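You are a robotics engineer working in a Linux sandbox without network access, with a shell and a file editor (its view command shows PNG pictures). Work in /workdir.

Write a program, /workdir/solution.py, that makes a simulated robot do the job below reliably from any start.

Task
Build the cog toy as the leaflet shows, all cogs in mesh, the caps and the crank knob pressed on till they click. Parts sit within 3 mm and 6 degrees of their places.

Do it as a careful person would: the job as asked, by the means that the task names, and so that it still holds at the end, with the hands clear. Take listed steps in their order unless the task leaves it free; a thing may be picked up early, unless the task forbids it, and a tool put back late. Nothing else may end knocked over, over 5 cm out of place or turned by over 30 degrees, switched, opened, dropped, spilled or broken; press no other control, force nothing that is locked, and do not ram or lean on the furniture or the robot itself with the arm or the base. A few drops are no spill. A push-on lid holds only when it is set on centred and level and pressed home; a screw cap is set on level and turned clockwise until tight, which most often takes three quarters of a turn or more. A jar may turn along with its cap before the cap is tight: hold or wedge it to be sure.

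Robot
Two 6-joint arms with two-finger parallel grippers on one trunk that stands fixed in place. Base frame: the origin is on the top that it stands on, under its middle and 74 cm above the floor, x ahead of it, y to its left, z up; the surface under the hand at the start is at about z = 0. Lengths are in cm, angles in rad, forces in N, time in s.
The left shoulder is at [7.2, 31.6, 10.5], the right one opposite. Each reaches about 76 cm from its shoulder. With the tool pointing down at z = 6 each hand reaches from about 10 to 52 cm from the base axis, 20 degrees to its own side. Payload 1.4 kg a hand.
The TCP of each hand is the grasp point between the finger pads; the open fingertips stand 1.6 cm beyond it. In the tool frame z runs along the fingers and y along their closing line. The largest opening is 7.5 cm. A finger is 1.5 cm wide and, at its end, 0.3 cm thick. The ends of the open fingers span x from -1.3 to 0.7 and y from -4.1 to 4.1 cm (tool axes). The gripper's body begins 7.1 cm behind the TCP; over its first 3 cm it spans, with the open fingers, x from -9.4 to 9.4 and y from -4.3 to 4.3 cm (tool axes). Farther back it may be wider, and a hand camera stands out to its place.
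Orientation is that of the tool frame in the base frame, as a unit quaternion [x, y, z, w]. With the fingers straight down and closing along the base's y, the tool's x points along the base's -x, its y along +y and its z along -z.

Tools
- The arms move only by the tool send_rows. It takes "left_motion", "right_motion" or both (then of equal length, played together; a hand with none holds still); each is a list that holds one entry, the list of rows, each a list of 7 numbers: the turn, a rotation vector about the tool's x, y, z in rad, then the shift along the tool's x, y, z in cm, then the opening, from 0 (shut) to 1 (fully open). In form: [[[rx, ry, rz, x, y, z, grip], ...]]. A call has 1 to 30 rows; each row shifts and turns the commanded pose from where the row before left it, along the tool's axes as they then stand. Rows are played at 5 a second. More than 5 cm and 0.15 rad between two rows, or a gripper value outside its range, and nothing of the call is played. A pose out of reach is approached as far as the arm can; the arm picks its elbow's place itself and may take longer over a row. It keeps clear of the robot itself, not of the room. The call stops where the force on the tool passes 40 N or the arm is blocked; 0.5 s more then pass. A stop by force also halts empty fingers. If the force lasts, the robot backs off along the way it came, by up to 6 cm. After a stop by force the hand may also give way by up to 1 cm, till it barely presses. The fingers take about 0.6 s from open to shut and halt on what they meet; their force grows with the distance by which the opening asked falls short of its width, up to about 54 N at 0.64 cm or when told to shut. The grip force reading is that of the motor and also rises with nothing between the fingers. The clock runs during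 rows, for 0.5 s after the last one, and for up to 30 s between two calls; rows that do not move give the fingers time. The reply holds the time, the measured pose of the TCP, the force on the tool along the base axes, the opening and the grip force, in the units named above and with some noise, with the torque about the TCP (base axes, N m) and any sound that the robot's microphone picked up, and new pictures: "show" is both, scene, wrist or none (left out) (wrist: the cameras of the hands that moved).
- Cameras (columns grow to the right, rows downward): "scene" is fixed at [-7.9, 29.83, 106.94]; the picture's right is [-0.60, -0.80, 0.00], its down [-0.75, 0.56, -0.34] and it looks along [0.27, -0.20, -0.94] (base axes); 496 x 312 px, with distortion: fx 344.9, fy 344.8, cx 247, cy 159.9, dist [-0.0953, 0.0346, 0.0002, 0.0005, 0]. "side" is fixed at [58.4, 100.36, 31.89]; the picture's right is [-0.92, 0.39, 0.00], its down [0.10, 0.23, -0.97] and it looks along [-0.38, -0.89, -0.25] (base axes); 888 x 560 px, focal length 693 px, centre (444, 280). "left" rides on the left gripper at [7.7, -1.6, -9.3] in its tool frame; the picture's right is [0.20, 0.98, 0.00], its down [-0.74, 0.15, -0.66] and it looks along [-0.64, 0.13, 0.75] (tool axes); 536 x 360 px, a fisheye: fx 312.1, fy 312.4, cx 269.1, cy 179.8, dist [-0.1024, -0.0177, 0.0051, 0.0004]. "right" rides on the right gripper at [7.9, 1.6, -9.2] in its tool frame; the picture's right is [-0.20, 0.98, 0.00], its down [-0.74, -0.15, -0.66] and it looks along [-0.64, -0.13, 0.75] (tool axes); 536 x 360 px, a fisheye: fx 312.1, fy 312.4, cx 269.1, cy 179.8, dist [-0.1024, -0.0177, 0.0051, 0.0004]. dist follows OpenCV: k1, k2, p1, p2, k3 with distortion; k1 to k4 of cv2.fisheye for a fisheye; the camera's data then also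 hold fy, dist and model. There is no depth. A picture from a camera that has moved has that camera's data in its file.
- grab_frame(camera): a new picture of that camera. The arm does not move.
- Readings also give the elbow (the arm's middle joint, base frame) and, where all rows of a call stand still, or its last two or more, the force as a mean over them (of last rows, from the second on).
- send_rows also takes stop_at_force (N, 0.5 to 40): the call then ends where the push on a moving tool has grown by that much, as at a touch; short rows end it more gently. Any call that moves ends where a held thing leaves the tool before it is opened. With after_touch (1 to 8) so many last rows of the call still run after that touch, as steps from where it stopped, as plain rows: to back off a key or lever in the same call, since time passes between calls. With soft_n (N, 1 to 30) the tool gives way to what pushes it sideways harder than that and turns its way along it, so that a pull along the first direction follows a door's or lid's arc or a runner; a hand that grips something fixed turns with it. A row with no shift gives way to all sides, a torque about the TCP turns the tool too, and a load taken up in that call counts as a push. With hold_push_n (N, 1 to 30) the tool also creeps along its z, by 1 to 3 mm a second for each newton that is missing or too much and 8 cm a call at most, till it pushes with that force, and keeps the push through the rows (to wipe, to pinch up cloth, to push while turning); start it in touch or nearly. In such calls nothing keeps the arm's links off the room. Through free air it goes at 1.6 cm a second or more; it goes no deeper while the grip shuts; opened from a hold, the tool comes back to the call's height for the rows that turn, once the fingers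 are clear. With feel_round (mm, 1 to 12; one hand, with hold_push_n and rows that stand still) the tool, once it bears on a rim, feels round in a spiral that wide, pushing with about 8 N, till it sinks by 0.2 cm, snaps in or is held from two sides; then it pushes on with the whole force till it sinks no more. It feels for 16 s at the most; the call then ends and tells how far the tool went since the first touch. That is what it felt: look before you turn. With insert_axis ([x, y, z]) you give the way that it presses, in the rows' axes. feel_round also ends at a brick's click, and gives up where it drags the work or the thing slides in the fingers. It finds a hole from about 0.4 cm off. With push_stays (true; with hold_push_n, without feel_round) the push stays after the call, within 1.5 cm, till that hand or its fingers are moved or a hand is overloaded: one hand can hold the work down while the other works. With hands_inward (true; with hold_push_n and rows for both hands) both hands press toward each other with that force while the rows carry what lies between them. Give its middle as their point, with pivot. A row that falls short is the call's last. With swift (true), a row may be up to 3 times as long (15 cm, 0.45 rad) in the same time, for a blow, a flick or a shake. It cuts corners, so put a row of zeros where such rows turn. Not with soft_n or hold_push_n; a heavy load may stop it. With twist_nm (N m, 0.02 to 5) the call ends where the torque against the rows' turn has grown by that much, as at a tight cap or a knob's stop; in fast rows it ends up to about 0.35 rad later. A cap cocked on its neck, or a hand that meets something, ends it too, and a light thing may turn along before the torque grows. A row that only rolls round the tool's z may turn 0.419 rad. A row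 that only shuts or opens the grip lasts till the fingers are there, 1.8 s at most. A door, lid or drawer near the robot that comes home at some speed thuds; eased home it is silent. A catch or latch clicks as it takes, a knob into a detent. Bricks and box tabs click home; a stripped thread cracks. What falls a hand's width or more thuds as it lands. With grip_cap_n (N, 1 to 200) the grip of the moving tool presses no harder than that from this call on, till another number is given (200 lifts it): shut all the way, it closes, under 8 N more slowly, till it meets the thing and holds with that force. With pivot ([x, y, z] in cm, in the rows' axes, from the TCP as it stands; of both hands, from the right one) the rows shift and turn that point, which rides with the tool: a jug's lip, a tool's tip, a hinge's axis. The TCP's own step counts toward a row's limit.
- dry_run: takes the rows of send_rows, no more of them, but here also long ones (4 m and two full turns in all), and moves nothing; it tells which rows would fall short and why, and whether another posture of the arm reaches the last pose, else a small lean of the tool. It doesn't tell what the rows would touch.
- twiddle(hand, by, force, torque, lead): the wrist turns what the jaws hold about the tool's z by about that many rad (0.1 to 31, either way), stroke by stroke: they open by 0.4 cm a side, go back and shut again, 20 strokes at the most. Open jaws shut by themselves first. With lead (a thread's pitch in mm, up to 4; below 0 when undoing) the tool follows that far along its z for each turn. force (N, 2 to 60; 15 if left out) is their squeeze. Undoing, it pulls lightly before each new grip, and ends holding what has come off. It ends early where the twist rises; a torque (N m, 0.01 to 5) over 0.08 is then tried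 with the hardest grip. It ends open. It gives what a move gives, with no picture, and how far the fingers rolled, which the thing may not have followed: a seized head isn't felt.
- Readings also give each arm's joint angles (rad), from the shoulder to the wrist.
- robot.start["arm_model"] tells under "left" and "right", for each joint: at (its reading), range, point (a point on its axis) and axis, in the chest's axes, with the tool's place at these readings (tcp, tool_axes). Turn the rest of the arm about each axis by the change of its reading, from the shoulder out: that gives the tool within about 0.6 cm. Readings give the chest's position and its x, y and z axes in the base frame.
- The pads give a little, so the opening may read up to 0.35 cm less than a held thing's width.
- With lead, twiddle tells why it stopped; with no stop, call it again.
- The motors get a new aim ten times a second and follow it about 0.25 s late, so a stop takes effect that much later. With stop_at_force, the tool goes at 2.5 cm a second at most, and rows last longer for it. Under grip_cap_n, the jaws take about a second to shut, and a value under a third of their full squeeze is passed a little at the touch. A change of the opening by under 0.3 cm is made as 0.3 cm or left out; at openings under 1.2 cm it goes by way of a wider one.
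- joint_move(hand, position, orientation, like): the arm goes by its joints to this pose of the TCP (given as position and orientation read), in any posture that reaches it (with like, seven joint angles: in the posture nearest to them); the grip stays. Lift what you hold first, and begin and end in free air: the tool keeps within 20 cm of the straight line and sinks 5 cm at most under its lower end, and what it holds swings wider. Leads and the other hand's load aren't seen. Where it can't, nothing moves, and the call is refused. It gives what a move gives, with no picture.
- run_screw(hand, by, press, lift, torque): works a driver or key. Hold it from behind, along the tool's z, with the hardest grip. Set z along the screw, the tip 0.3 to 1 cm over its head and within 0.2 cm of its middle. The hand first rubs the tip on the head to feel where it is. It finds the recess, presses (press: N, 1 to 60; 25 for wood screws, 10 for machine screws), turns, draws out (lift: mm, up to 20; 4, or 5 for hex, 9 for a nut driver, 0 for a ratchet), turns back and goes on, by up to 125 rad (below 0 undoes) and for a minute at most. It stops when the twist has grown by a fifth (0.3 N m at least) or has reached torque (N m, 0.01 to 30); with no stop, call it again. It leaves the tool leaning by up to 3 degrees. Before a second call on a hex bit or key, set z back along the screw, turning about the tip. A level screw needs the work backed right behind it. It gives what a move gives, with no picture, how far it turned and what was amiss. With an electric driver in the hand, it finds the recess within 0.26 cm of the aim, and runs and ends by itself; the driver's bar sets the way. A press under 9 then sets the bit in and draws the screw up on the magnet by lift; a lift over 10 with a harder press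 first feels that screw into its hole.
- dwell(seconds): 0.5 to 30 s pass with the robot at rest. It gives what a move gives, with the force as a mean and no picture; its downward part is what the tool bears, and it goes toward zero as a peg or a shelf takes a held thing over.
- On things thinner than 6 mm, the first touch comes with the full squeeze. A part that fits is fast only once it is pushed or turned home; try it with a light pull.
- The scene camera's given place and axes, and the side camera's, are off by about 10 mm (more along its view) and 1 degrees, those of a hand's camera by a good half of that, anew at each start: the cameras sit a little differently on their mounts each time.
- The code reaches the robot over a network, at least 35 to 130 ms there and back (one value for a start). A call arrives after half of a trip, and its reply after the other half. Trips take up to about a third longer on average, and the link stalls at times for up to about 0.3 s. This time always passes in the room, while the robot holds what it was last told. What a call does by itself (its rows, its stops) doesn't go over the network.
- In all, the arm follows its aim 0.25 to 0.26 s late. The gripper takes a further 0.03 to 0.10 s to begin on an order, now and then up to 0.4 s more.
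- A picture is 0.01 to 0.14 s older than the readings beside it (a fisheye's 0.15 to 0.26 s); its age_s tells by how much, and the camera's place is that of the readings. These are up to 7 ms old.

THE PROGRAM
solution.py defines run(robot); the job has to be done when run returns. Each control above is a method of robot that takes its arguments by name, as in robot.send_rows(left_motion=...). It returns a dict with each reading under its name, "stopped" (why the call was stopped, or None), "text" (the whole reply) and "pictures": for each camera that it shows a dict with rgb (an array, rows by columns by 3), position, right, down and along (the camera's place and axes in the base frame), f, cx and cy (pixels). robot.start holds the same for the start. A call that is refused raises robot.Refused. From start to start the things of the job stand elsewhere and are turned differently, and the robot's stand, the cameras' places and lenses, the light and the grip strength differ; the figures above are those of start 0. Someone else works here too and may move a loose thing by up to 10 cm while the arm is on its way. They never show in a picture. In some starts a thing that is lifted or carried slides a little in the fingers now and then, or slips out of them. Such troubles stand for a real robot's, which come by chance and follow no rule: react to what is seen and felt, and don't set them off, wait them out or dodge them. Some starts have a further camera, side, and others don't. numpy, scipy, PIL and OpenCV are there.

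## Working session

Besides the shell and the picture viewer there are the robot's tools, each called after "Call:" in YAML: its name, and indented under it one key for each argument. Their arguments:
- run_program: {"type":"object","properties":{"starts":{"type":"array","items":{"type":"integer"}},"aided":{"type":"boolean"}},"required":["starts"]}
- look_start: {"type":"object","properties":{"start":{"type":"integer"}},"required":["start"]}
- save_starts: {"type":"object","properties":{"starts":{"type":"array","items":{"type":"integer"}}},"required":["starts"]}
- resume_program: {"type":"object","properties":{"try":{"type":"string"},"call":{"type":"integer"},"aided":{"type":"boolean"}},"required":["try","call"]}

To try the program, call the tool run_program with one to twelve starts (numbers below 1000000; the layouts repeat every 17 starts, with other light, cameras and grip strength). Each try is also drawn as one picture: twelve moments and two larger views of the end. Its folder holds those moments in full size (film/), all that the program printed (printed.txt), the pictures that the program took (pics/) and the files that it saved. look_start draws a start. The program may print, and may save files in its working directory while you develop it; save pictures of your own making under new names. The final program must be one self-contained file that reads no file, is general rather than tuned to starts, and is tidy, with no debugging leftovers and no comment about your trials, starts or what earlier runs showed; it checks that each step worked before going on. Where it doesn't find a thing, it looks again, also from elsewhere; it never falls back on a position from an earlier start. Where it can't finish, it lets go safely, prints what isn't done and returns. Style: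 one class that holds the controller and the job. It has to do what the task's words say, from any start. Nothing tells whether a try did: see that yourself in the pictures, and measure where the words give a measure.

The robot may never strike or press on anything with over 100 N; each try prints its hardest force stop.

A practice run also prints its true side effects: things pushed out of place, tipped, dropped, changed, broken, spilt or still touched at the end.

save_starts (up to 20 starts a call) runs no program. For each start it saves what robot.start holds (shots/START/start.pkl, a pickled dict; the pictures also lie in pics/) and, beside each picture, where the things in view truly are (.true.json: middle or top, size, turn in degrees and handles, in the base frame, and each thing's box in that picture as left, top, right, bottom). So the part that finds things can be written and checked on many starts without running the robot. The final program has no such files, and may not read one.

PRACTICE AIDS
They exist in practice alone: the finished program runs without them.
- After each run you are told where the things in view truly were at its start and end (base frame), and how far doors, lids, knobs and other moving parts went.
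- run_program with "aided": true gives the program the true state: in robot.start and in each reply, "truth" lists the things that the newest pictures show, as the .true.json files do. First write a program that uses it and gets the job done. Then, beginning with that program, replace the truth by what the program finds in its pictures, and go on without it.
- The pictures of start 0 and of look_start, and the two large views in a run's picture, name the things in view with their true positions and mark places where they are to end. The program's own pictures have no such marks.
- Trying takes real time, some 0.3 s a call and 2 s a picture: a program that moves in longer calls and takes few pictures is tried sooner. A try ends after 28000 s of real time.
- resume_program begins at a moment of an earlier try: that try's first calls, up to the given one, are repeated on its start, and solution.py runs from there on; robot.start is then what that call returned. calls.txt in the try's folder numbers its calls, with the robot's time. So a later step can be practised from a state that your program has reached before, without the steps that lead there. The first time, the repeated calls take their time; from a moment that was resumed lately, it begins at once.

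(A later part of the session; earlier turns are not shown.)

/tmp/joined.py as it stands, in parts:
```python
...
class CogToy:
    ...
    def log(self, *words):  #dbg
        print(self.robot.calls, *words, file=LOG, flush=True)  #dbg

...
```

Call:
run_program:
  starts: [0,1,2,5,6,7,8,10,11,12,13,14]
  aided: true

```text
start 0: the program ran to its end; ended at 531 s after 361 calls; force stops 0; side effects: none; picture: runs/014_start0/film.png
truly, at the start (base frame, cm): cog board middle [30.8, 21.1, 3.7], turned -82.0 degrees; red cog middle [16.3, -11.4, 1.1], turned 36.0 degrees; tall spacer middle [19.4, 59.5, 1.2], turned 150.0 degrees; yellow cog middle [13.2, 9.7, 1.4], turned 172.0 degrees; short spacer middle [49.7, 50.8, 0.5], turned -96.0 degrees; green cog middle [41.3, -0.9, 1.1], turned 9.0 degrees; short spacer middle [16.8, 18.0, 0.5], turned 142.0 degrees; blue cog middle [28.6, 45.5, 1.1], turned -111.0 degrees; short spacer middle [4.2, 8.7, 0.5], turned 146.0 degrees; purple cog middle [20.7, -23.9, 1.1], turned 122.0 degrees; short spacer middle [31.1, -30.2, 0.5], turned 15.0 degrees; axle cap middle [35.7, 58.7, 0.8], turned 93.0 degrees; axle cap middle [47.1, 38.9, 0.8], turned -16.0 degrees; axle cap middle [39.9, 46.3, 0.8], turned 10.0 degrees; axle cap middle [53.4, -18.2, 0.8], turned 172.0 degrees; axle cap middle [28.0, -14.8, 0.8], turned 52.0 degrees
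truly, at the end (base frame, cm): cog board middle [30.9, 21.1, 3.7], turned -83.0 degrees; red cog middle [30.5, 29.9, 5.5], turned 31.0 degrees; tall spacer middle [30.5, 29.9, 3.2], turned 85.0 degrees; yellow cog middle [28.7, 24.2, 4.3], turned -137.0 degrees; short spacer middle [31.2, 15.9, 2.5], turned -149.0 degrees; green cog middle [33.8, 20.9, 4.0], turned 25.0 degrees; short spacer middle [28.7, 24.2, 2.5], turned 135.0 degrees; blue cog middle [31.2, 15.9, 4.0], turned -161.0 degrees; short spacer middle [33.8, 20.9, 2.5], turned 111.0 degrees; purple cog middle [34.7, 11.7, 4.0], turned 27.0 degrees; short spacer middle [34.7, 11.7, 2.5], turned -172.0 degrees; axle cap middle [33.8, 20.9, 5.9], turned -21.0 degrees; axle cap middle [28.7, 24.2, 6.4], turned -113.0 degrees; axle cap middle [30.5, 30.0, 7.4], turned -12.0 degrees; axle cap middle [34.8, 11.6, 5.9], turned -150.0 degrees; axle cap middle [31.2, 16.0, 5.9], turned 63.0 degrees
The cog toy is built.

start 1: the program ran to its end; ended at 1065 s after 668 calls; force stops 0; side effects: none; picture: runs/014_start1/film.png
truly, at the start (base frame, cm): cog board middle [26.5, -12.8, 3.7], turned -92.0 degrees; red cog middle [22.0, -36.6, 1.1], turned 11.0 degrees; tall spacer middle [9.5, 10.4, 1.2], turned -100.0 degrees; yellow cog middle [11.3, -3.6, 1.4], turned -73.0 degrees; short spacer middle [28.8, 13.9, 0.5], turned -50.0 degrees; green cog middle [32.9, -37.4, 1.1], turned -152.0 degrees; short spacer middle [42.7, -0.3, 0.5], turned -28.0 degrees; blue cog middle [33.8, 29.2, 1.1], turned 119.0 degrees; short spacer middle [41.0, -33.6, 0.5], turned 111.0 degrees; purple cog middle [53.6, -48.8, 1.1], turned -124.0 degrees; short spacer middle [49.1, -16.0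, 0.5], turned 61.0 degrees; axle cap middle [48.2, 8.2, 0.8], turned -8.0 degrees; axle cap middle [42.9, 11.3, 0.8], turned 0.0 degrees; axle cap middle [47.1, 29.4, 0.8], turned -46.0 degrees; axle cap middle [32.1, -47.1, 0.8], turned 165.0 degrees; axle cap middle [54.9, -39.6, 0.8], turned 4.0 degrees
truly, at the end (base frame, cm): cog board middle [26.5, -13.1, 3.7], turned -92.0 degrees; red cog middle [27.6, -4.3, 5.5], turned 74.0 degrees; tall spacer middle [27.7, -4.3, 3.2], turned 7.0 degrees; yellow cog middle [24.9, -9.8, 4.3], turned -108.0 degrees; short spacer middle [28.8, -23.1, 2.5], turned 146.0 degrees; green cog middle [29.4, -13.8, 4.0], turned -46.0 degrees; short spacer middle [26.1, -18.2, 2.5], turned -154.0 degrees; blue cog middle [26.1, -18.3, 4.0], turned -55.0 degrees; short spacer middle [24.9, -9.7, 2.5], turned 146.0 degrees; purple cog middle [28.8, -23.1, 4.0], turned 162.0 degrees; short spacer middle [29.4, -13.8, 2.5], turned -28.0 degrees; axle cap middle [28.8, -23.1, 5.9], turned -68.0 degrees; axle cap middle [27.7, -4.3, 7.4], turned -98.0 degrees; axle cap middle [29.4, -13.8, 5.9], turned -153.0 degrees; axle cap middle [24.9, -9.7, 6.4], turned -121.0 degrees; axle cap middle [26.0, -18.2, 5.9], turned 74.0 degrees
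trouble: the cap can not be put on as it is held
trouble: there is no clear way
trouble: the knob does not go on
trouble: the knob does not go on
trouble: the knob does not go on
trouble: the knob does not go on
Stopped because the knob does not go on. Not put on: knob at axle 1.

start 2: the program ran to its end; ended at 158 s after 107 calls; force stops 0; side effects: none; picture: runs/014_start2/film.png
truly, at the start (base frame, cm): cog board middle [22.9, -0.6, 3.7], turned -103.0 degrees; red cog middle [46.7, -36.4, 1.1], turned -103.0 degrees; tall spacer middle [8.8, 14.0, 1.2], turned -39.0 degrees; yellow cog middle [40.3, 9.1, 1.4], turned -106.0 degrees; short spacer middle [38.9, 36.5, 0.5], turned -115.0 degrees; green cog middle [39.4, -24.8, 1.1], turned 0.0 degrees; short spacer middle [11.9, 23.5, 0.5], turned 74.0 degrees; blue cog middle [18.1, 41.3, 1.1], turned 75.0 degrees; short spacer middle [14.3, -29.1, 0.5], turned 34.0 degrees; purple cog middle [47.1, -6.9, 1.1], turned -62.0 degrees; short spacer middle [35.9, -31.2, 0.5], turned 150.0 degrees; axle cap middle [37.7, 30.8, 0.8], turned 150.0 degrees; axle cap middle [18.8, 23.6, 0.8], turned 91.0 degrees; axle cap middle [37.6, 22.6, 0.8], turned 176.0 degrees; axle cap middle [35.1, -38.7, 0.8], turned 165.0 degrees; axle cap middle [19.2, -20.4, 0.8], turned -146.0 degrees
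truly, at the end (base frame, cm): cog board middle [22.9, -0.6, 3.7], turned -103.0 degrees; red cog middle [46.7, -36.4, 1.1], turned -103.0 degrees; tall spacer middle [8.8, 14.0, 1.2], turned -39.0 degrees; yellow cog middle [40.3, 9.1, 1.4], turned -106.0 degrees; short spacer middle [25.6, -1.8, 2.5], turned 171.0 degrees; green cog middle [39.4, -24.8, 1.1], turned 0.0 degrees; short spacer middle [11.9, 23.5, 0.5], turned 74.0 degrees; blue cog middle [18.1, 41.3, 1.1], turned 75.0 degrees; short spacer middle [14.3, -29.1, 0.5], turned 34.0 degrees; purple cog middle [47.1, -6.9, 1.1], turned -62.0 degrees; short spacer middle [21.9, 3.0, 2.5], turned -159.0 degrees; axle cap middle [37.7, 30.8, 0.8], turned 150.0 degrees; axle cap middle [18.8, 23.6, 0.8], turned 91.0 degrees; axle cap middle [37.6, 22.6, 0.8], turned 176.0 degrees; axle cap middle [35.1, -38.7, 0.8], turned 165.0 degrees; axle cap middle [19.2, -20.4, 0.8], turned -146.0 degrees
trouble: no hand can take the short spacer
trouble: no hand can take the short spacer
trouble: no hand can take the short spacer
trouble: no hand can take the short spacer
trouble: no hand can take the short spacer
trouble: no hand can take the short spacer
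trouble: no hand can take the short spacer
trouble: no hand can take the short spacer
trouble: no hand can take the short spacer
trouble: no hand can take the short spacer
trouble: no hand can take the short spacer
trouble: no hand can take the short spacer
trouble: no hand can take the short spacer
trouble: no hand can take the short spacer
trouble: no hand can take the short spacer
trouble: no hand can take the short spacer
trouble: no hand can take the short spacer
trouble: no hand can take the short spacer
trouble: no hand can take the short spacer
trouble: no hand can take the short spacer
trouble: no hand can take the short spacer
trouble: no hand can take the short spacer
trouble: no hand can take the short spacer
trouble: no hand can take the short spacer
trouble: no hand can take the short spacer
trouble: no hand can take the short spacer
trouble: no hand can take the short spacer
trouble: no hand can take the short spacer
trouble: no hand can take the short spacer
trouble: no hand can take the short spacer
trouble: no hand can take the short spacer
trouble: no hand can take the short spacer
trouble: no hand can take the short spacer
trouble: no hand can take the short spacer
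trouble: no hand can take the short spacer
trouble: no hand can take the short spacer
trouble: no hand can take the short spacer
trouble: no hand can take the short spacer
trouble: no hand can take the short spacer
trouble: no hand can take the short spacer
Stopped because no hand can take the short spacer. Not put on: short spacer at axle 4, short spacer at axle 5, tall spacer at axle 1, green cog at axle 3, yellow cog at axle 2, blue cog at axle 4, purple cog at axle 5, red cog at axle 1, cap at axle 1, cap at axle 2, cap at axle 3, cap at axle 4, cap at axle 5, knob at axle 1.

start 5: the program ran to its end; ended at 788 s after 512 calls; force stops 0; side effects: none; picture: runs/014_start5/film.png
truly, at the start (base frame, cm): cog board middle [33.1, -11.7, 3.7], turned -92.0 degrees; red cog middle [21.9, -41.1, 1.1], turned -97.0 degrees; tall spacer middle [7.4, -8.1, 1.2], turned 75.0 degrees; yellow cog middle [25.1, 19.9, 1.4], turned 14.0 degrees; short spacer middle [49.8, -13.1, 0.5], turned -124.0 degrees; green cog middle [23.2, -58.0, 1.1], turned 75.0 degrees; short spacer middle [36.2, 34.6, 0.5], turned -158.0 degrees; blue cog middle [39.9, 15.9, 1.1], turned 111.0 degrees; short spacer middle [44.7, -25.1, 0.5], turned 152.0 degrees; purple cog middle [53.2, -52.7, 1.1], turned 73.0 degrees; short spacer middle [31.3, -30.5, 0.5], turned -41.0 degrees; axle cap middle [47.7, 4.0, 0.8], turned 16.0 degrees; axle cap middle [37.5, 23.6, 0.8], turned -109.0 degrees; axle cap middle [26.1, 28.1, 0.8], turned 66.0 degrees; axle cap middle [11.4, -16.0, 0.8], turned -138.0 degrees; axle cap middle [46.7, -56.0, 0.8], turned 22.0 degrees
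truly, at the end (base frame, cm): cog board middle [32.9, -11.8, 3.7], turned -93.0 degrees; red cog middle [34.1, -3.1, 5.5], turned 15.0 degrees; tall spacer middle [34.2, -3.1, 3.2], turned -118.0 degrees; yellow cog middle [31.3, -8.5, 4.3], turned -2.0 degrees; short spacer middle [32.3, -17.0, 2.5], turned -4.0 degrees; green cog middle [35.8, -12.6, 4.0], turned -155.0 degrees; short spacer middle [35.0, -21.9, 2.5], turned 68.0 degrees; blue cog middle [32.3, -17.0, 4.0], turned 2.0 degrees; short spacer middle [31.3, -8.4, 2.5], turned -151.0 degrees; purple cog middle [35.0, -21.9, 4.0], turned 99.0 degrees; short spacer middle [35.7, -12.6, 2.5], turned 19.0 degrees; axle cap middle [35.0, -21.9, 5.9], turned -44.0 degrees; axle cap middle [31.3, -8.4, 6.4], turned -155.0 degrees; axle cap middle [32.3, -17.0, 5.9], turned -28.0 degrees; axle cap middle [34.2, -3.1, 7.4], turned -93.0 degrees; axle cap middle [35.7, -12.6, 5.9], turned 81.0 degrees
trouble: the short spacer slipped out of the fingers
trouble: the tall spacer slipped out of the fingers
trouble: the knob slipped out of the fingers
The cog toy is built.

start 6: the program ran to its end; ended at 536 s after 371 calls; force stops 0; side effects: none; picture: runs/014_start6/film.png
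truly, at the start (base frame, cm): cog board middle [37.0, -15.9, 3.7], turned -45.0 degrees; red cog middle [66.0, -43.9, 1.1], turned 162.0 degrees; tall spacer middle [44.6, -1.2, 1.2], turned -92.0 degrees; yellow cog middle [12.4, -6.3, 1.4], turned 157.0 degrees; short spacer middle [7.6, 7.2, 0.5], turned 19.0 degrees; green cog middle [55.4, -50.9, 1.1], turned 169.0 degrees; short spacer middle [21.8, 6.6, 0.5], turned -47.0 degrees; blue cog middle [15.2, 23.6, 1.1], turned -148.0 degrees; short spacer middle [42.7, -49.0, 0.5], turned 161.0 degrees; purple cog middle [40.9, -38.9, 1.1], turned 60.0 degrees; short spacer middle [58.6, -31.1, 0.5], turned -82.0 degrees; axle cap middle [37.6, 5.1, 0.8], turned -7.0 degrees; axle cap middle [37.0, 15.2, 0.8], turned -63.0 degrees; axle cap middle [28.5, 12.0, 0.8], turned -48.0 degrees; axle cap middle [67.5, -24.6, 0.8], turned -83.0 degrees; axle cap middle [52.4, -26.0, 0.8], turned 124.0 degrees
truly, at the end (base frame, cm): cog board middle [37.0, -15.9, 3.7], turned -45.0 degrees; red cog middle [31.3, -9.1, 5.5], turned -136.0 degrees; tall spacer middle [31.3, -9.1, 3.2], turned -92.0 degrees; yellow cog middle [33.4, -14.8, 4.3], turned 129.0 degrees; short spacer middle [40.5, -19.8, 2.5], turned -57.0 degrees; green cog middle [39.5, -14.3, 4.0], turned -6.0 degrees; short spacer middle [33.4, -14.8, 2.5], turned -92.0 degrees; blue cog middle [40.5, -19.8, 4.0], turned 144.0 degrees; short spacer middle [39.5, -14.3, 2.5], turned -137.0 degrees; purple cog middle [45.9, -21.0, 4.0], turned 177.0 degrees; short spacer middle [45.9, -21.0, 2.5], turned -97.0 degrees; axle cap middle [31.3, -9.1, 7.4], turned -113.0 degrees; axle cap middle [40.5, -19.8, 5.9], turned -138.0 degrees; axle cap middle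 [33.4, -14.8, 6.4], turned 177.0 degrees; axle cap middle [45.9, -21.0, 5.9], turned 6.0 degrees; axle cap middle [39.5, -14.3, 5.9], turned -87.0 degrees
trouble: left hand out of reach, approached as far as the arm can
trouble: no hand can take the knob
trouble: no hand can take the knob
trouble: no hand can take the knob
trouble: no hand can take the knob
trouble: no hand can take the knob
trouble: no hand can take the knob
trouble: no hand can take the knob
trouble: no hand can take the knob
trouble: no hand can take the knob
trouble: no hand can take the knob
trouble: no hand can take the knob
trouble: no hand can take the knob
trouble: no hand can take the knob
trouble: no hand can take the knob
trouble: no hand can take the knob
trouble: no hand can take the knob
trouble: no hand can take the knob
trouble: no hand can take the knob
trouble: no hand can take the knob
trouble: no hand can take the knob
trouble: no hand can take the knob
trouble: no hand can take the knob
trouble: no hand can take the knob
trouble: no hand can take the knob
trouble: no hand can take the knob
trouble: no hand can take the knob
trouble: no hand can take the knob
trouble: no hand can take the knob
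trouble: no hand can take the knob
trouble: no hand can take the knob
trouble: no hand can take the knob
trouble: no hand can take the knob
trouble: no hand can take the knob
trouble: no hand can take the knob
trouble: no hand can take the knob
trouble: no hand can take the knob
trouble: no hand can take the knob
trouble: no hand can take the knob
trouble: no hand can take the knob
trouble: no hand can take the knob
Stopped because no hand can take the knob. Not put on: knob at axle 1.

start 7: the program ran to its end; ended at 598 s after 398 calls; force stops 0; side effects: none; picture: runs/014_start7/film.png
truly, at the start (base frame, cm): cog board middle [26.2, -1.2, 3.7], turned -179.0 degrees; red cog middle [18.9, -23.7, 1.1], turned 62.0 degrees; tall spacer middle [15.1, 17.1, 1.2], turned -99.0 degrees; yellow cog middle [3.4, 14.7, 1.4], turned -151.0 degrees; short spacer middle [51.0, 22.3, 0.5], turned 55.0 degrees; green cog middle [59.9, -29.3, 1.1], turned 157.0 degrees; short spacer middle [36.4, 27.9, 0.5], turned -33.0 degrees; blue cog middle [31.7, 14.3, 1.1], turned 144.0 degrees; short spacer middle [44.0, -17.6, 0.5], turned 61.0 degrees; purple cog middle [24.5, -45.2, 1.1], turned 0.0 degrees; short spacer middle [29.3, -14.7, 0.5], turned -170.0 degrees; axle cap middle [44.7, -4.7, 0.8], turned 147.0 degrees; axle cap middle [41.8, 14.5, 0.8], turned 7.0 degrees; axle cap middle [46.0, 9.3, 0.8], turned -100.0 degrees; axle cap middle [49.0, -0.6, 0.8], turned -15.0 degrees; axle cap middle [34.1, -40.5, 0.8], turned -115.0 degrees
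truly, at the end (base frame, cm): cog board middle [26.2, -1.2, 3.7], turned -179.0 degrees; red cog middle [35.0, -1.8, 5.5], turned -69.0 degrees; tall spacer middle [35.1, -1.9, 3.2], turned 53.0 degrees; yellow cog middle [29.5, 0.6, 4.3], turned -46.0 degrees; short spacer middle [16.3, -4.0, 2.5], turned -65.0 degrees; green cog middle [25.7, -4.1, 4.0], turned -156.0 degrees; short spacer middle [29.5, 0.7, 2.5], turned -76.0 degrees; blue cog middle [21.1, -0.9, 4.0], turned 112.0 degrees; short spacer middle [21.0, -1.0, 2.5], turned 109.0 degrees; purple cog middle [16.4, -4.0, 4.0], turned 98.0 degrees; short spacer middle [25.7, -4.1, 2.5], turned -155.0 degrees; axle cap middle [21.0, -0.9, 5.9], turned -91.0 degrees; axle cap middle [35.0, -1.9, 7.4], turned 84.0 degrees; axle cap middle [29.5, 0.6, 6.4], turned -54.0 degrees; axle cap middle [16.3, -3.9, 5.9], turned -15.0 degrees; axle cap middle [25.6, -4.1, 5.9], turned -52.0 degrees
trouble: the yellow cog slipped out of the fingers
trouble: there is no clear way
trouble: there is no clear way
trouble: there is no clear way
trouble: there is no clear way
trouble: there is no clear way
trouble: there is no clear way
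trouble: there is no clear way
trouble: there is no clear way
The cog toy is built.

start 8: the program ran to its end; ended at 844 s after 539 calls; force stops 0; side effects: none; picture: runs/014_start8/film.png
truly, at the start (base frame, cm): cog board middle [29.3, -8.5, 3.7], turned -91.0 degrees; red cog middle [30.7, -31.0, 1.1], turned -89.0 degrees; tall spacer middle [37.7, 12.4, 1.2], turned -70.0 degrees; yellow cog middle [22.2, 14.6, 1.4], turned -79.0 degrees; short spacer middle [46.0, 9.2, 0.5], turned 131.0 degrees; green cog middle [40.4, -45.2, 1.1], turned 23.0 degrees; short spacer middle [39.2, 20.8, 0.5], turned -136.0 degrees; blue cog middle [26.7, 29.8, 1.1], turned 63.0 degrees; short spacer middle [39.7, -28.3, 0.5], turned -37.0 degrees; purple cog middle [47.6, -28.1, 1.1], turned 119.0 degrees; short spacer middle [20.0, -29.8, 0.5], turned -110.0 degrees; axle cap middle [8.2, 0.5, 0.8], turned -146.0 degrees; axle cap middle [47.6, 19.0, 0.8], turned -53.0 degrees; axle cap middle [17.5, 7.1, 0.8], turned -85.0 degrees; axle cap middle [42.1, -38.1, 0.8], turned -83.0 degrees; axle cap middle [43.2, -18.9, 0.8], turned 153.0 degrees
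truly, at the end (base frame, cm): cog board middle [32.8, -5.2, 3.7], turned -91.0 degrees; red cog middle [33.7, 3.5, 5.5], turned -4.0 degrees; tall spacer middle [33.7, 3.5, 3.2], turned 11.0 degrees; yellow cog middle [31.1, -1.9, 4.3], turned -1.0 degrees; short spacer middle [35.7, -5.9, 2.5], turned 151.0 degrees; green cog middle [35.7, -5.9, 4.0], turned 30.0 degrees; short spacer middle [35.3, -15.2, 2.5], turned 118.0 degrees; blue cog middle [32.4, -10.4, 4.0], turned 119.0 degrees; short spacer middle [31.1, -2.0, 2.5], turned 40.0 degrees; purple cog middle [35.4, -15.2, 4.0], turned 69.0 degrees; short spacer middle [32.5, -10.4, 2.5], turned -19.0 degrees; axle cap middle [35.3, -15.2, 5.9], turned 138.0 degrees; axle cap middle [33.8, 3.6, 7.4], turned 175.0 degrees; axle cap middle [32.5, -10.4, 5.9], turned -115.0 degrees; axle cap middle [31.1, -1.9, 6.4], turned -66.0 degrees; axle cap middle [35.7, -5.9, 5.9], turned -145.0 degrees
trouble: the board was not where it had been
trouble: the board was not where it had been
trouble: the board was not where it had been
trouble: the board was not where it had been
trouble: the board was not where it had been
trouble: the board was not where it had been
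trouble: the board was not where it had been
trouble: the board was not where it had been
trouble: the board was not where it had been
The cog toy is built.

start 10: the program ran to its end; ended at 491 s after 334 calls; force stops 0; side effects: none; picture: runs/014_start10/film.png
truly, at the start (base frame, cm): cog board middle [33.0, -13.5, 3.7], turned -179.0 degrees; red cog middle [41.8, -41.8, 1.1], turned 75.0 degrees; tall spacer middle [24.3, -0.9, 1.2], turned 82.0 degrees; yellow cog middle [31.2, 1.9, 1.4], turned 93.0 degrees; short spacer middle [38.1, 20.2, 0.5], turned 86.0 degrees; green cog middle [29.9, -60.3, 1.1], turned 111.0 degrees; short spacer middle [51.1, -25.2, 0.5], turned 76.0 degrees; blue cog middle [8.9, 10.4, 1.1], turned -42.0 degrees; short spacer middle [52.9, -54.5, 0.5], turned -118.0 degrees; purple cog middle [8.3, -61.6, 1.1], turned -168.0 degrees; short spacer middle [16.0, -29.6, 0.5], turned -35.0 degrees; axle cap middle [15.7, 23.6, 0.8], turned -115.0 degrees; axle cap middle [9.4, -11.3, 0.8], turned -17.0 degrees; axle cap middle [27.6, 13.6, 0.8], turned 134.0 degrees; axle cap middle [25.4, -34.8, 0.8], turned 162.0 degrees; axle cap middle [42.6, -53.1, 0.8], turned 10.0 degrees
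truly, at the end (base frame, cm): cog board middle [33.0, -13.5, 3.7], turned -179.0 degrees; red cog middle [41.8, -14.1, 5.5], turned 148.0 degrees; tall spacer middle [41.8, -14.1, 3.2], turned 55.0 degrees; yellow cog middle [36.3, -11.6, 4.3], turned -171.0 degrees; short spacer middle [27.8, -13.3, 2.5], turned -19.0 degrees; green cog middle [32.4, -16.4, 4.0], turned -160.0 degrees; short spacer middle [36.2, -11.6, 2.5], turned 169.0 degrees; blue cog middle [27.8, -13.3, 4.0], turned -33.0 degrees; short spacer middle [32.4, -16.4, 2.5], turned -14.0 degrees; purple cog middle [23.2, -16.3, 4.0], turned -49.0 degrees; short spacer middle [23.1, -16.4, 2.5], turned -20.0 degrees; axle cap middle [23.1, -16.3, 5.9], turned -82.0 degrees; axle cap middle [36.2, -11.6, 6.4], turned -107.0 degrees; axle cap middle [27.8, -13.3, 5.9], turned 103.0 degrees; axle cap middle [32.4, -16.4, 5.9], turned -152.0 degrees; axle cap middle [41.8, -14.1, 7.4], turned 56.0 degrees
trouble: a pose is out of reach
The cog toy is built.

start 11: the program ran to its end; ended at 526 s after 663 calls; force stops 0; side effects: none; picture: runs/014_start11/film.png
truly, at the start (base frame, cm): cog board middle [27.3, -11.8, 3.7], turned -93.0 degrees; red cog middle [38.1, -36.4, 1.1], turned 75.0 degrees; tall spacer middle [45.1, -17.7, 1.2], turned -79.0 degrees; yellow cog middle [31.1, 14.2, 1.4], turned 177.0 degrees; short spacer middle [50.8, 4.2, 0.5], turned 148.0 degrees; green cog middle [17.6, -44.8, 1.1], turned -165.0 degrees; short spacer middle [24.7, 31.4, 0.5], turned 125.0 degrees; blue cog middle [15.2, 21.1, 1.1], turned -103.0 degrees; short spacer middle [39.7, -51.1, 0.5], turned -178.0 degrees; purple cog middle [54.2, -38.5, 1.1], turned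 -47.0 degrees; short spacer middle [47.1, -50.6, 0.5], turned 37.0 degrees; axle cap middle [45.9, -6.0, 0.8], turned -36.0 degrees; axle cap middle [40.0, -12.2, 0.8], turned -12.0 degrees; axle cap middle [48.8, 14.0, 0.8], turned 37.0 degrees; axle cap middle [14.8, -29.7, 0.8], turned 72.0 degrees; axle cap middle [24.9, -44.2, 0.8], turned -57.0 degrees
truly, at the end (base frame, cm): cog board middle [27.3, -11.8, 3.7], turned -93.0 degrees; red cog middle [28.5, -3.0, 5.5], turned 155.0 degrees; tall spacer middle [28.5, -3.1, 3.2], turned -70.0 degrees; yellow cog middle [25.7, -8.4, 4.3], turned 170.0 degrees; short spacer middle [26.7, -16.9, 2.5], turned 159.0 degrees; green cog middle [30.1, -12.6, 4.0], turned -107.0 degrees; short spacer middle [29.4, -21.8, 2.5], turned 16.0 degrees; blue cog middle [26.7, -16.9, 4.0], turned -161.0 degrees; short spacer middle [25.7, -8.4, 2.5], turned -92.0 degrees; purple cog middle [29.5, -21.9, 4.0], turned -31.0 degrees; short spacer middle [30.1, -12.6, 2.5], turned 31.0 degrees; axle cap middle [30.1, -12.6, 5.9], turned -115.0 degrees; axle cap middle [25.7, -8.4, 6.4], turned 15.0 degrees; axle cap middle [26.7, -17.0, 5.9], turned -11.0 degrees; axle cap middle [14.8, -29.7, 0.8], turned 72.0 degrees; axle cap middle [28.5, -3.0, 7.4], turned 44.0 degrees
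trouble: the green cog slipped out of the fingers
trouble: there is no clear way
trouble: there is no clear way
trouble: there is no clear way
trouble: there is no clear way
trouble: there is no clear way
trouble: there is no clear way
trouble: there is no clear way
trouble: there is no clear way
trouble: there is no clear way
trouble: there is no clear way
trouble: there is no clear way
trouble: there is no clear way
trouble: there is no clear way
trouble: there is no clear way
trouble: there is no clear way
trouble: there is no clear way
trouble: there is no clear way
trouble: there is no clear way
trouble: there is no clear way
trouble: there is no clear way
trouble: there is no clear way
trouble: there is no clear way
trouble: there is no clear way
trouble: there is no clear way
trouble: there is no clear way
trouble: there is no clear way
trouble: there is no clear way
trouble: there is no clear way
trouble: there is no clear way
trouble: there is no clear way
trouble: there is no clear way
trouble: there is no clear way
trouble: there is no clear way
trouble: there is no clear way
trouble: there is no clear way
trouble: there is no clear way
trouble: there is no clear way
trouble: there is no clear way
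trouble: there is no clear way
trouble: there is no clear way
trouble: there is no clear way
Stopped because there is no clear way. Not put on: cap at axle 5, knob at axle 1.

start 12: the program ran to its end; ended at 543 s after 359 calls; force stops 0; side effects: none; picture: runs/014_start12/film.png
truly, at the start (base frame, cm): cog board middle [28.7, 16.2, 3.7], turned -90.0 degrees; red cog middle [11.9, 1.2, 1.1], turned -108.0 degrees; tall spacer middle [45.9, 16.0, 1.2], turned 140.0 degrees; yellow cog middle [18.7, 42.7, 1.4], turned 133.0 degrees; short spacer middle [37.1, 50.4, 0.5], turned 38.0 degrees; green cog middle [16.9, -23.2, 1.1], turned -107.0 degrees; short spacer middle [15.9, 10.3, 0.5], turned 64.0 degrees; blue cog middle [39.6, 41.6, 1.1], turned 11.0 degrees; short spacer middle [45.0, 30.8, 0.5], turned 61.0 degrees; purple cog middle [41.5, -22.0, 1.1], turned -97.0 degrees; short spacer middle [41.4, 10.5, 0.5], turned -70.0 degrees; axle cap middle [31.4, 45.5, 0.8], turned -75.0 degrees; axle cap middle [27.0, 61.8, 0.8], turned 2.0 degrees; axle cap middle [47.0, 8.6, 0.8], turned 74.0 degrees; axle cap middle [29.5, -24.2, 0.8], turned 158.0 degrees; axle cap middle [18.1, -11.3, 0.8], turned 87.0 degrees
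truly, at the end (base frame, cm): cog board middle [28.8, 16.2, 3.7], turned -90.0 degrees; red cog middle [29.5, 25.0, 5.5], turned -11.0 degrees; tall spacer middle [29.5, 25.1, 3.2], turned 104.0 degrees; yellow cog middle [27.0, 19.5, 4.3], turned -37.0 degrees; short spacer middle [31.4, 6.3, 2.5], turned 24.0 degrees; green cog middle [31.7, 15.6, 4.0], turned -62.0 degrees; blue cog middle [28.5, 11.1, 4.0], turned -137.0 degrees; short spacer middle [26.9, 19.6, 2.5], turned -24.0 degrees; purple cog middle [31.5, 6.3, 4.0], turned 61.0 degrees; short spacer middle [31.7, 15.7, 2.5], turned -27.0 degrees; axle cap middle [29.5, 25.0, 7.4], turned -134.0 degrees; axle cap middle [31.6, 15.6, 5.9], turned -87.0 degrees; axle cap middle [28.5, 11.0, 5.9], turned -30.0 degrees; axle cap middle [31.5, 6.3, 5.9], turned 94.0 degrees; axle cap middle [27.0, 19.5, 6.4], turned 88.0 degrees; crank knob middle [32.2, 24.5, 7.6], turned 5.0 degrees
The cog toy is built.

start 13: the program ran to its end; ended at 325 s after 220 calls; force stops 0; side effects: none; picture: runs/014_start13/film.png
truly, at the start (base frame, cm): cog board middle [29.2, -0.2, 3.7], turned -7.0 degrees; red cog middle [26.0, -28.9, 1.1], turned -120.0 degrees; tall spacer middle [42.6, 22.7, 1.2], turned 13.0 degrees; yellow cog middle [21.9, 18.2, 1.4], turned -81.0 degrees; short spacer middle [44.7, 16.4, 0.5], turned -61.0 degrees; green cog middle [50.5, -37.6, 1.1], turned -39.0 degrees; short spacer middle [25.7, 32.7, 0.5], turned 21.0 degrees; blue cog middle [35.2, 33.3, 1.1], turned 115.0 degrees; short spacer middle [37.4, -27.4, 0.5], turned -146.0 degrees; purple cog middle [16.4, -15.0, 1.1], turned 90.0 degrees; short spacer middle [50.5, -28.2, 0.5], turned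 20.0 degrees; axle cap middle [33.4, 18.9, 0.8], turned 91.0 degrees; axle cap middle [45.4, 43.6, 0.8], turned -4.0 degrees; axle cap middle [25.4, 37.1, 0.8], turned -85.0 degrees; axle cap middle [36.2, -35.1, 0.8], turned 26.0 degrees; axle cap middle [32.4, -13.1, 0.8], turned 118.0 degrees
truly, at the end (base frame, cm): cog board middle [29.2, -0.2, 3.7], turned -7.0 degrees; red cog middle [26.3, -34.2, 1.1], turned -122.0 degrees; tall spacer middle [20.5, 1.7, 3.2], turned -39.0 degrees; yellow cog middle [25.8, -1.6, 4.3], turned -137.0 degrees; short spacer middle [25.7, -1.5, 2.5], turned -127.0 degrees; green cog middle [30.2, 2.6, 4.0], turned 26.0 degrees; short spacer middle [30.1, 2.6, 2.5], turned -6.0 degrees; blue cog middle [34.3, -1.1, 4.0], turned -23.0 degrees; short spacer middle [39.3, 1.3, 2.5], turned -106.0 degrees; purple cog middle [39.4, 1.3, 4.0], turned 137.0 degrees; short spacer middle [34.3, -1.1, 2.5], turned 61.0 degrees; axle cap middle [33.4, 18.9, 0.8], turned 91.0 degrees; axle cap middle [45.4, 43.6, 0.8], turned -4.0 degrees; axle cap middle [25.4, 37.1, 0.8], turned -85.0 degrees; axle cap middle [36.2, -35.1, 0.8], turned 26.0 degrees; axle cap middle [32.4, -13.1, 0.8], turned 118.0 degrees
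trouble: no hand can take the red cog
trouble: no hand can take the red cog
trouble: no hand can take the red cog
trouble: no hand can take the red cog
trouble: no hand can take the red cog
trouble: no hand can take the red cog
trouble: no hand can take the red cog
trouble: no hand can take the red cog
trouble: no hand can take the red cog
trouble: no hand can take the red cog
trouble: no hand can take the red cog
trouble: no hand can take the red cog
trouble: no hand can take the red cog
trouble: no hand can take the red cog
trouble: no hand can take the red cog
trouble: no hand can take the red cog
trouble: no hand can take the red cog
trouble: no hand can take the red cog
trouble: no hand can take the red cog
trouble: no hand can take the red cog
trouble: no hand can take the red cog
trouble: no hand can take the red cog
trouble: no hand can take the red cog
trouble: no hand can take the red cog
trouble: no hand can take the red cog
trouble: no hand can take the red cog
trouble: no hand can take the red cog
trouble: no hand can take the red cog
trouble: no hand can take the red cog
trouble: no hand can take the red cog
trouble: no hand can take the red cog
trouble: no hand can take the red cog
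trouble: no hand can take the red cog
trouble: no hand can take the red cog
trouble: no hand can take the red cog
trouble: no hand can take the red cog
trouble: no hand can take the red cog
trouble: no hand can take the red cog
trouble: no hand can take the red cog
Stopped because no hand can take the red cog. Not put on: red cog at axle 1, cap at axle 1, cap at axle 2, cap at axle 3, cap at axle 4, cap at axle 5, knob at axle 1.

start 14: the program ran to its end; ended at 589 s after 402 calls; force stops 0; side effects: none; picture: runs/014_start14/film.png
truly, at the start (base frame, cm): cog board middle [24.6, -16.0, 3.7], turned -86.0 degrees; red cog middle [15.1, -43.9, 1.1], turned 141.0 degrees; tall spacer middle [54.5, -1.8, 1.2], turned -69.0 degrees; yellow cog middle [0.6, -14.5, 1.4], turned 176.0 degrees; short spacer middle [24.5, 5.3, 0.5], turned 177.0 degrees; green cog middle [3.3, -56.8, 1.1], turned 105.0 degrees; short spacer middle [27.6, 13.1, 0.5], turned 27.0 degrees; blue cog middle [19.8, 15.1, 1.1], turned 35.0 degrees; short spacer middle [38.0, -25.9, 0.5], turned 71.0 degrees; purple cog middle [39.2, -60.1, 1.1], turned -139.0 degrees; short spacer middle [28.5, -50.6, 0.5], turned -151.0 degrees; axle cap middle [13.1, 23.9, 0.8], turned 41.0 degrees; axle cap middle [37.4, -18.7, 0.8], turned -120.0 degrees; axle cap middle [44.3, -30.9, 0.8], turned -165.0 degrees; axle cap middle [29.4, -55.0, 0.8], turned -125.0 degrees; crank knob middle [30.1, -38.3, 0.9], turned -161.0 degrees
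truly, at the end (base frame, cm): cog board middle [24.7, -16.0, 3.7], turned -86.0 degrees; red cog middle [15.1, -43.9, 1.1], turned 141.0 degrees; tall spacer middle [54.5, -1.8, 1.2], turned -69.0 degrees; yellow cog middle [0.6, -14.5, 1.4], turned 176.0 degrees; short spacer middle [24.7, -21.2, 2.5], turned 148.0 degrees; green cog middle [3.3, -56.8, 1.1], turned 105.0 degrees; short spacer middle [39.9, -39.5, 0.5], turned -160.0 degrees; blue cog middle [19.8, 15.1, 1.1], turned 35.0 degrees; short spacer middle [22.7, -12.8, 2.5], turned 105.0 degrees; purple cog middle [39.2, -60.1, 1.1], turned -139.0 degrees; short spacer middle [27.6, -16.4, 2.5], turned -51.0 degrees; axle cap middle [6.4, 14.9, 0.8], turned -158.0 degrees; axle cap middle [13.1, 23.9, 0.8], turned 41.0 degrees; axle cap middle [37.4, -18.7, 0.8], turned -120.0 degrees; axle cap middle [44.3, -30.9, 0.8], turned -165.0 degrees; axle cap middle [29.4, -55.0, 0.8], turned -125.0 degrees
trouble: the short spacer does not go on
trouble: the short spacer does not go on
trouble: the short spacer does not go on
trouble: the short spacer does not go on
trouble: the short spacer does not go on
trouble: the short spacer does not go on
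trouble: the short spacer does not go on
Stopped because the short spacer does not go on. Not put on: short spacer at axle 5, tall spacer at axle 1, green cog at axle 3, yellow cog at axle 2, blue cog at axle 4, purple cog at axle 5, red cog at axle 1, cap at axle 1, cap at axle 2, cap at axle 3, cap at axle 4, cap at axle 5, knob at axle 1.
```

```bash
cd /workdir/dev; cat > lg.sh <<'E'
#!/bin/bash
# lg.sh run from to [exclude]
awk -v a=$2 -v b=$3 '$1>=a && $1<=b' /workdir/runs/$1/log.txt | grep -v "${4:-turned}" | sed 's/np.float..//g; s/array//g; s/the commanded pose is now the measured one//; s/  */ /g; s/((/(/g' | cut -c1-${5:-200}
E
chmod +x lg.sh; grep -n "== short spacer 4" ../runs/014_start14/log.txt | head -5 | cut -c1-20; ./lg.sh 014_start14 86 135
```

```text
104:94 == short spac
111:100 == short spa
166:144 == short spa
217:184 == short spa
270:226 == short spa
86 travel right [ 23.46 -21.76 9.31] way 1 rows 9 1.39 0.79
88 glide [ 0.13 -0.19 -0.94] miss [ 0.17 -0.17 0.18] [ 0.47 -0.42 -0.28] F [-0.3, 0.6, -0.7]
88 held [(0.69), 46, ([-0.08, 0.09, 0.1 , 0.01, 0.01, -0. ])), (0.65), 48, ([-0.75, -0.07, 0.82, -0.01, 0.3 , 0. ]))]
88 board 0.88 367 [0.04 0.04 0.02 0. 0. 0. ] [0.01 0.01 0.01]
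89 glide [-0.16 0.06 -0.47] miss [-0.01 -0.08 -0.03] [-0.04 -0.14 0.05] F [0.4, 0.7, 0.9]
90 glide [ 0.01 0.08 -0.27] miss [ 0.03 -0.07 -0.05] [-0.12 0.08 -0.13] F [-0.6, 0.5, -0.1]
91 glide [ 0. 0. -1.35] miss [-0.02 0.01 0.03] [0.09 0.15 0.03] F [-0.2, 0.0, 0.2]
92 glide [ 0. 0. -0.73] miss [-0.08 0. 0.05] [-0. -0. -0.] F [0.1, -1.2, 0.2]
94 glide [0. 0. 3.35] miss [-0.13 -0.03 -0.33] [-0.28 0.6 -0.14] F [-0.1, -0.3, -0.3]
94 board 0.87 398 [ 0. 0.02 0.05 -0. 0. 0. ] [0.01 0.01 0.01]
94 check (0.82), 60, ([-0.02, -0.06, 0.04, 0. , -0. , -0. ]))
94 == short spacer 4 free ([27.16, 12.38, 0. ]), 'upright', (0.4)) right board tilts 0 0
95 travel right [27.09 12.4 5.22] way 1 rows 19 1.62 1.2
96 hover (0.88), 73, ([ 0.26, -0.01, 0.14, 0. , 0. , -0. ]), ([0.03, 0.02, 0.07])) [ 5. -5.]
97 glide [-0.2 0.11 -3.07] miss [-0.16 -0.05 0.06] [-0.18 -0. 0.17] F [-0.9, -3.8, -0.5]
98 glide [ 0.16 0.05 -0.86] miss [-0.06 0.14 0.1 ] [ 0.12 -0.26 0.17] F [1.0, 2.0, 0.7]
99 gripped 1.97
100 glide [0. 0. 3.5] miss [-0.02 -0.08 -0.49] [-0.09 0.02 0.09] F [-0.5, -1.6, 0.1]
100 == short spacer 4 held ([27.36, 12.37, 3.12]), 'upright', (0.0)) right board tilts 0 0
101 travel right [ 26.74 -26.37 9.37] way 1 rows 21 1.32 0.96
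103 glide [-0.01 -0.31 -0.77] miss [ 0.08 -0.15 0.04] [ 0.13 -0.18 -0.25] F [-0.1, -0.3, 0.3]
103 held [(0.39), 49, ([-0.04, 0.03, 0. , 0. , -0.01, -0. ])), (0.68), 50, ([-0.81, -0.03, 0.87, -0. , 0.35, 0. ]))]
103 board 0.83 396 [-0.05 0.03 0.03 0. 0. 0. ] [0.01 0.01 0.02]
104 glide [-1.72 -0.26 0.08] miss [-0.15 -0.03 0.09] [-0.46 0.37 -0.24] F [0.3, 0.0, -1.0]
105 glide [ 0.15 0.03 -0.39] miss [ 0.06 0.07 -0.02] [ 0.38 -0.57 -0.27] F [-0.2, 0.6, 0.3]
106 glide [-0.06 -0.07 0. ] miss [ 0.02 0.05 -0.15] [ 0.18 -0.11 0.08] F [0.2, -0.4, 0.1]
107 glide [ 0. 0. -1.23] miss [ 0.13 -0.03 0.57] [-0.1 -0.14 0.19] F [-0.1, 0.1, 3.9]
108 glide [0. 0. 0.22] miss [ 0.03 -0.01 -0.21] [-0. -0. -0.09] F [-1.3, -1.5, 1.6]
109 glide [ 0. 0. -1.29] miss [ 0.01 -0.02 1.13] [ 0.17 -1.16 -0.03] F [-2.9, -1.0, 11.4]
110 glide [0. 0. 0.78] miss [ 0.08 0.03 -0.74] [ 0.03 -0.11 0.04] F [-1.5, -0.4, 5.1]
111 glide [0. 0. 2.23] miss [-0.18 -0.02 -0.92] [-0.31 1.5 -0.02] F [-0.3, -0.5, 0.1]
112 glide [-0.1 0. 0.32] miss [ 0.07 -0.01 0.01] [-0.04 0.09 0.18] F [-0.1, -0.3, 0.2]
112 held [(0.65), 52, ([ 0.01, -0.04, 0.08, -0. , -0.01, 0. ])), (0.56), 50, ([-0.03, -0.04, 0.14, -0.01, 0.06, -0. ]))]
112 board 0.83 394 [-0.08 0.05 0.08 0. 0. 0. ] [0.01 0.01 0.01]
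113 glide [-0.1 0.08 -0.27] miss [ 0.05 -0.09 0.22] [ 0.27 -0.2 -0.42] F [1.0, 0.2, 0.8]
114 glide [-0.05 0.09 -0.52] miss [-0.1 0.04 0.11] [ 0.03 -0.11 0.09] F [0.4, -0.6, 0.9]
115 glide [ 0.1 -0.04 -0.11] miss [-0.05 0.01 -0.03] [ 0.04 -0.22 0.08] F [-0.2, -1.0, 1.1]
116 glide [ 0. 0. -1.37] miss [ 0.11 -0.01 0.43] [-0.09 -0.12 -0.03] F [-1.0, -0.5, 4.6]
117 glide [ 0. 0. -1.13] miss [0.05 0. 1.01] [ 0.04 -0.82 -0.08] F [-3.2, -1.7, 12.5]
118 glide [0. 0. 0.66] miss [ 0.05 -0.03 -0.63] [ 0.03 -0.13 0.1 ] F [-2.7, -1.1, 8.4]
119 glide [0. 0. 2.37] miss [-0.15 -0.05 -1.16] [-0.28 1.6 0.08] F [0.0, 0.3, -0.7]
120 glide [0. 0.07 0.56] miss [0.03 0. 0.04] [-0.07 -0.01 -0.15] F [-0.1, 0.3, -0.6]
120 held [(0.65), 52, ([-0.05, -0.02, 0.06, -0. , -0. , -0. ])), (0.67), 52, ([-0.11, -0.04, 0.14, -0. , 0.02, 0. ]))]
120 board 0.82 401 [-0.08 0.07 0.07 0. 0. 0. ] [0.01 0.01 0.01]
121 glide [-0.11 0.02 -0.39] miss [ 0.11 -0.02 0.27] [ 0.12 -0.25 -0.09] F [1.2, 0.1, 1.0]
122 glide [-0.11 0.02 -0.57] miss [-0.1 0.06 0.06] [ 0.11 -0.04 0.02] F [-0.3, -0.8, 0.5]
123 glide [ 0.1 -0.06 -0.06] miss [-0.08 0.06 0. ] [ 0.14 -0.01 -0.03] F [-0.8, -0.2, 0.6]
124 glide [ 0.08 -0.06 -0. ] miss [-0.02 -0.01 -0.1 ] [-0.18 0.19 -0.13] F [-0.2, -0.9, 0.0]
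125 glide [ 0. 0. -1.29] miss [0.04 0.03 0.37] [-0.12 -0.12 0.09] F [-0.3, -0.6, 3.7]
126 glide [ 0. 0. -1.07] miss [ 0.01 -0. 0.96] [ 0.21 -0.93 0.15] F [-4.0, -0.4, 12.7]
127 glide [0. 0. 0.61] miss [ 0.04 -0.02 -0.57] [-0.05 -0.12 -0.17] F [-2.1, -1.0, 7.4]
128 glide [0. 0. 2.4] miss [ 0.11 -0.01 -1.08] [-0.16 0.93 0.13] F [-0.1, -0.2, -0.5]
129 glide [-0.19 0.01 0.48] miss [ 0.02 0.07 -0.01] [0.03 0.41 0.08] F [-0.5, -0.2, -1.2]
129 held [(0.63), 50, ([-0.01, -0.03, 0.02, -0. , -0. , 0. ])), (0.67), 50, ([-0.12, -0.04, 0.16, -0. , -0.07, -0. ]))]
129 board 0.81 407 [-0.03 -0.04 0.06 -0. 0. -0. ] [0.01 0.01 0.01]
130 glide [-0.03 -0.15 -0.37] miss [ 0.01 -0.05 0.24] [ 0.24 -0.08 -0. ] F [-0.1, -0.5, 0.6]
131 glide [-0.01 0.05 -0.54] miss [-0.02 -0.1 0.14] [-0.01 0. -0.22] F [-0.5, 0.9, -0.1]
132 glide [ 0.02 0.1 -0.14] miss [-0. -0.05 0.01] [-0.04 -0.12 -0.13] F [0.2, -0.4, 0.6]
133 glide [ 0. 0. -1.42] miss [0.01 0.06 0.36] [-0.03 0. 0.11] F [-0.7, -0.5, 5.0]
134 glide [ 0. 0. -1.06] miss [-0. -0.01 0.94] [ 0.14 -1.05 -0.11] F [-4.1, -1.2, 13.2]
135 glide [0. 0. 0.59] miss [ 0.04 -0.01 -0.56] [-0.09 -0.01 -0.04] F [-2.4, -0.4, 8.0]
```

```bash
cd /workdir; ls; wc -l src/*.py solution.py; cat src/build.sh; cat dev/lg.sh; cat dev/st.py; cat dev/t_v.py
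```

```text
dev
pics
runs
shots
solution.py
src
start0
v
   597 src/a_base.py
   353 src/b_ctrl.py
   387 src/c_1look.py
   430 src/c_2job.py
    45 src/m_dry.py
     4 src/m_main.py
    44 src/z_dev.py
  1815 solution.py
  3675 total
#!/bin/bash
# usage: build.sh main-file
cd /workdir/src; cat a_base.py b_ctrl.py $(ls c_*.py 2>/dev/null) z_dev.py $1 > ../solution.py; python -c "compile(open('/workdir/solution.py').read(),'s','exec')"
#!/bin/bash
# lg.sh run from to [exclude]
awk -v a=$2 -v b=$3 '$1>=a && $1<=b' /workdir/runs/$1/log.txt | grep -v "${4:-turned}" | sed 's/np.float..//g; s/array//g; s/the commanded pose is now the measured one//; s/  */ /g; s/((/(/g' | cut -c1-${5:-200}
from replay import *
from show import *
import itertools,time
load(globals())
def state(run,call):
    job=CogToy(Record(start=decode(next(entries(run))[2]),calls=call,Refused=Refused))
    vars(job).update(pickle.load(open(f'{folder(run)}/state_{call}.pkl','rb')));job.furniture=job.map_furniture();return job
def view_at(job,run,call,last={}):
    for i,(n,a,r) in enumerate(itertools.islice(entries(run),call+1)):
        if isinstance(r,dict) and 'left_position' in r and i>job.robot.calls:
            job.take_readings(decode(r) if i==call else r)
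    job.robot.calls=call
    hand=[h for h in job.hands if h.name in job.reply['pictures']][0];return job.look(hand)
from replay import *
from show import *
import itertools
run=sys.argv[1];want=[int(c) for c in sys.argv[2:]];ims={}
for i,(n,a,r) in enumerate(itertools.islice(entries(run),max(want)+1)):
    if i in want:
        r=decode(r);ims[i]=list(r['pictures'].values())[0]['rgb'].copy();cv2.putText(ims[i],str(i),(5,15),0,.5,(255,255,0))
mont([ims[i] for i in want],3 if len(want)>4 else 2,sc=1 if len(want)>4 else 1.4)
```

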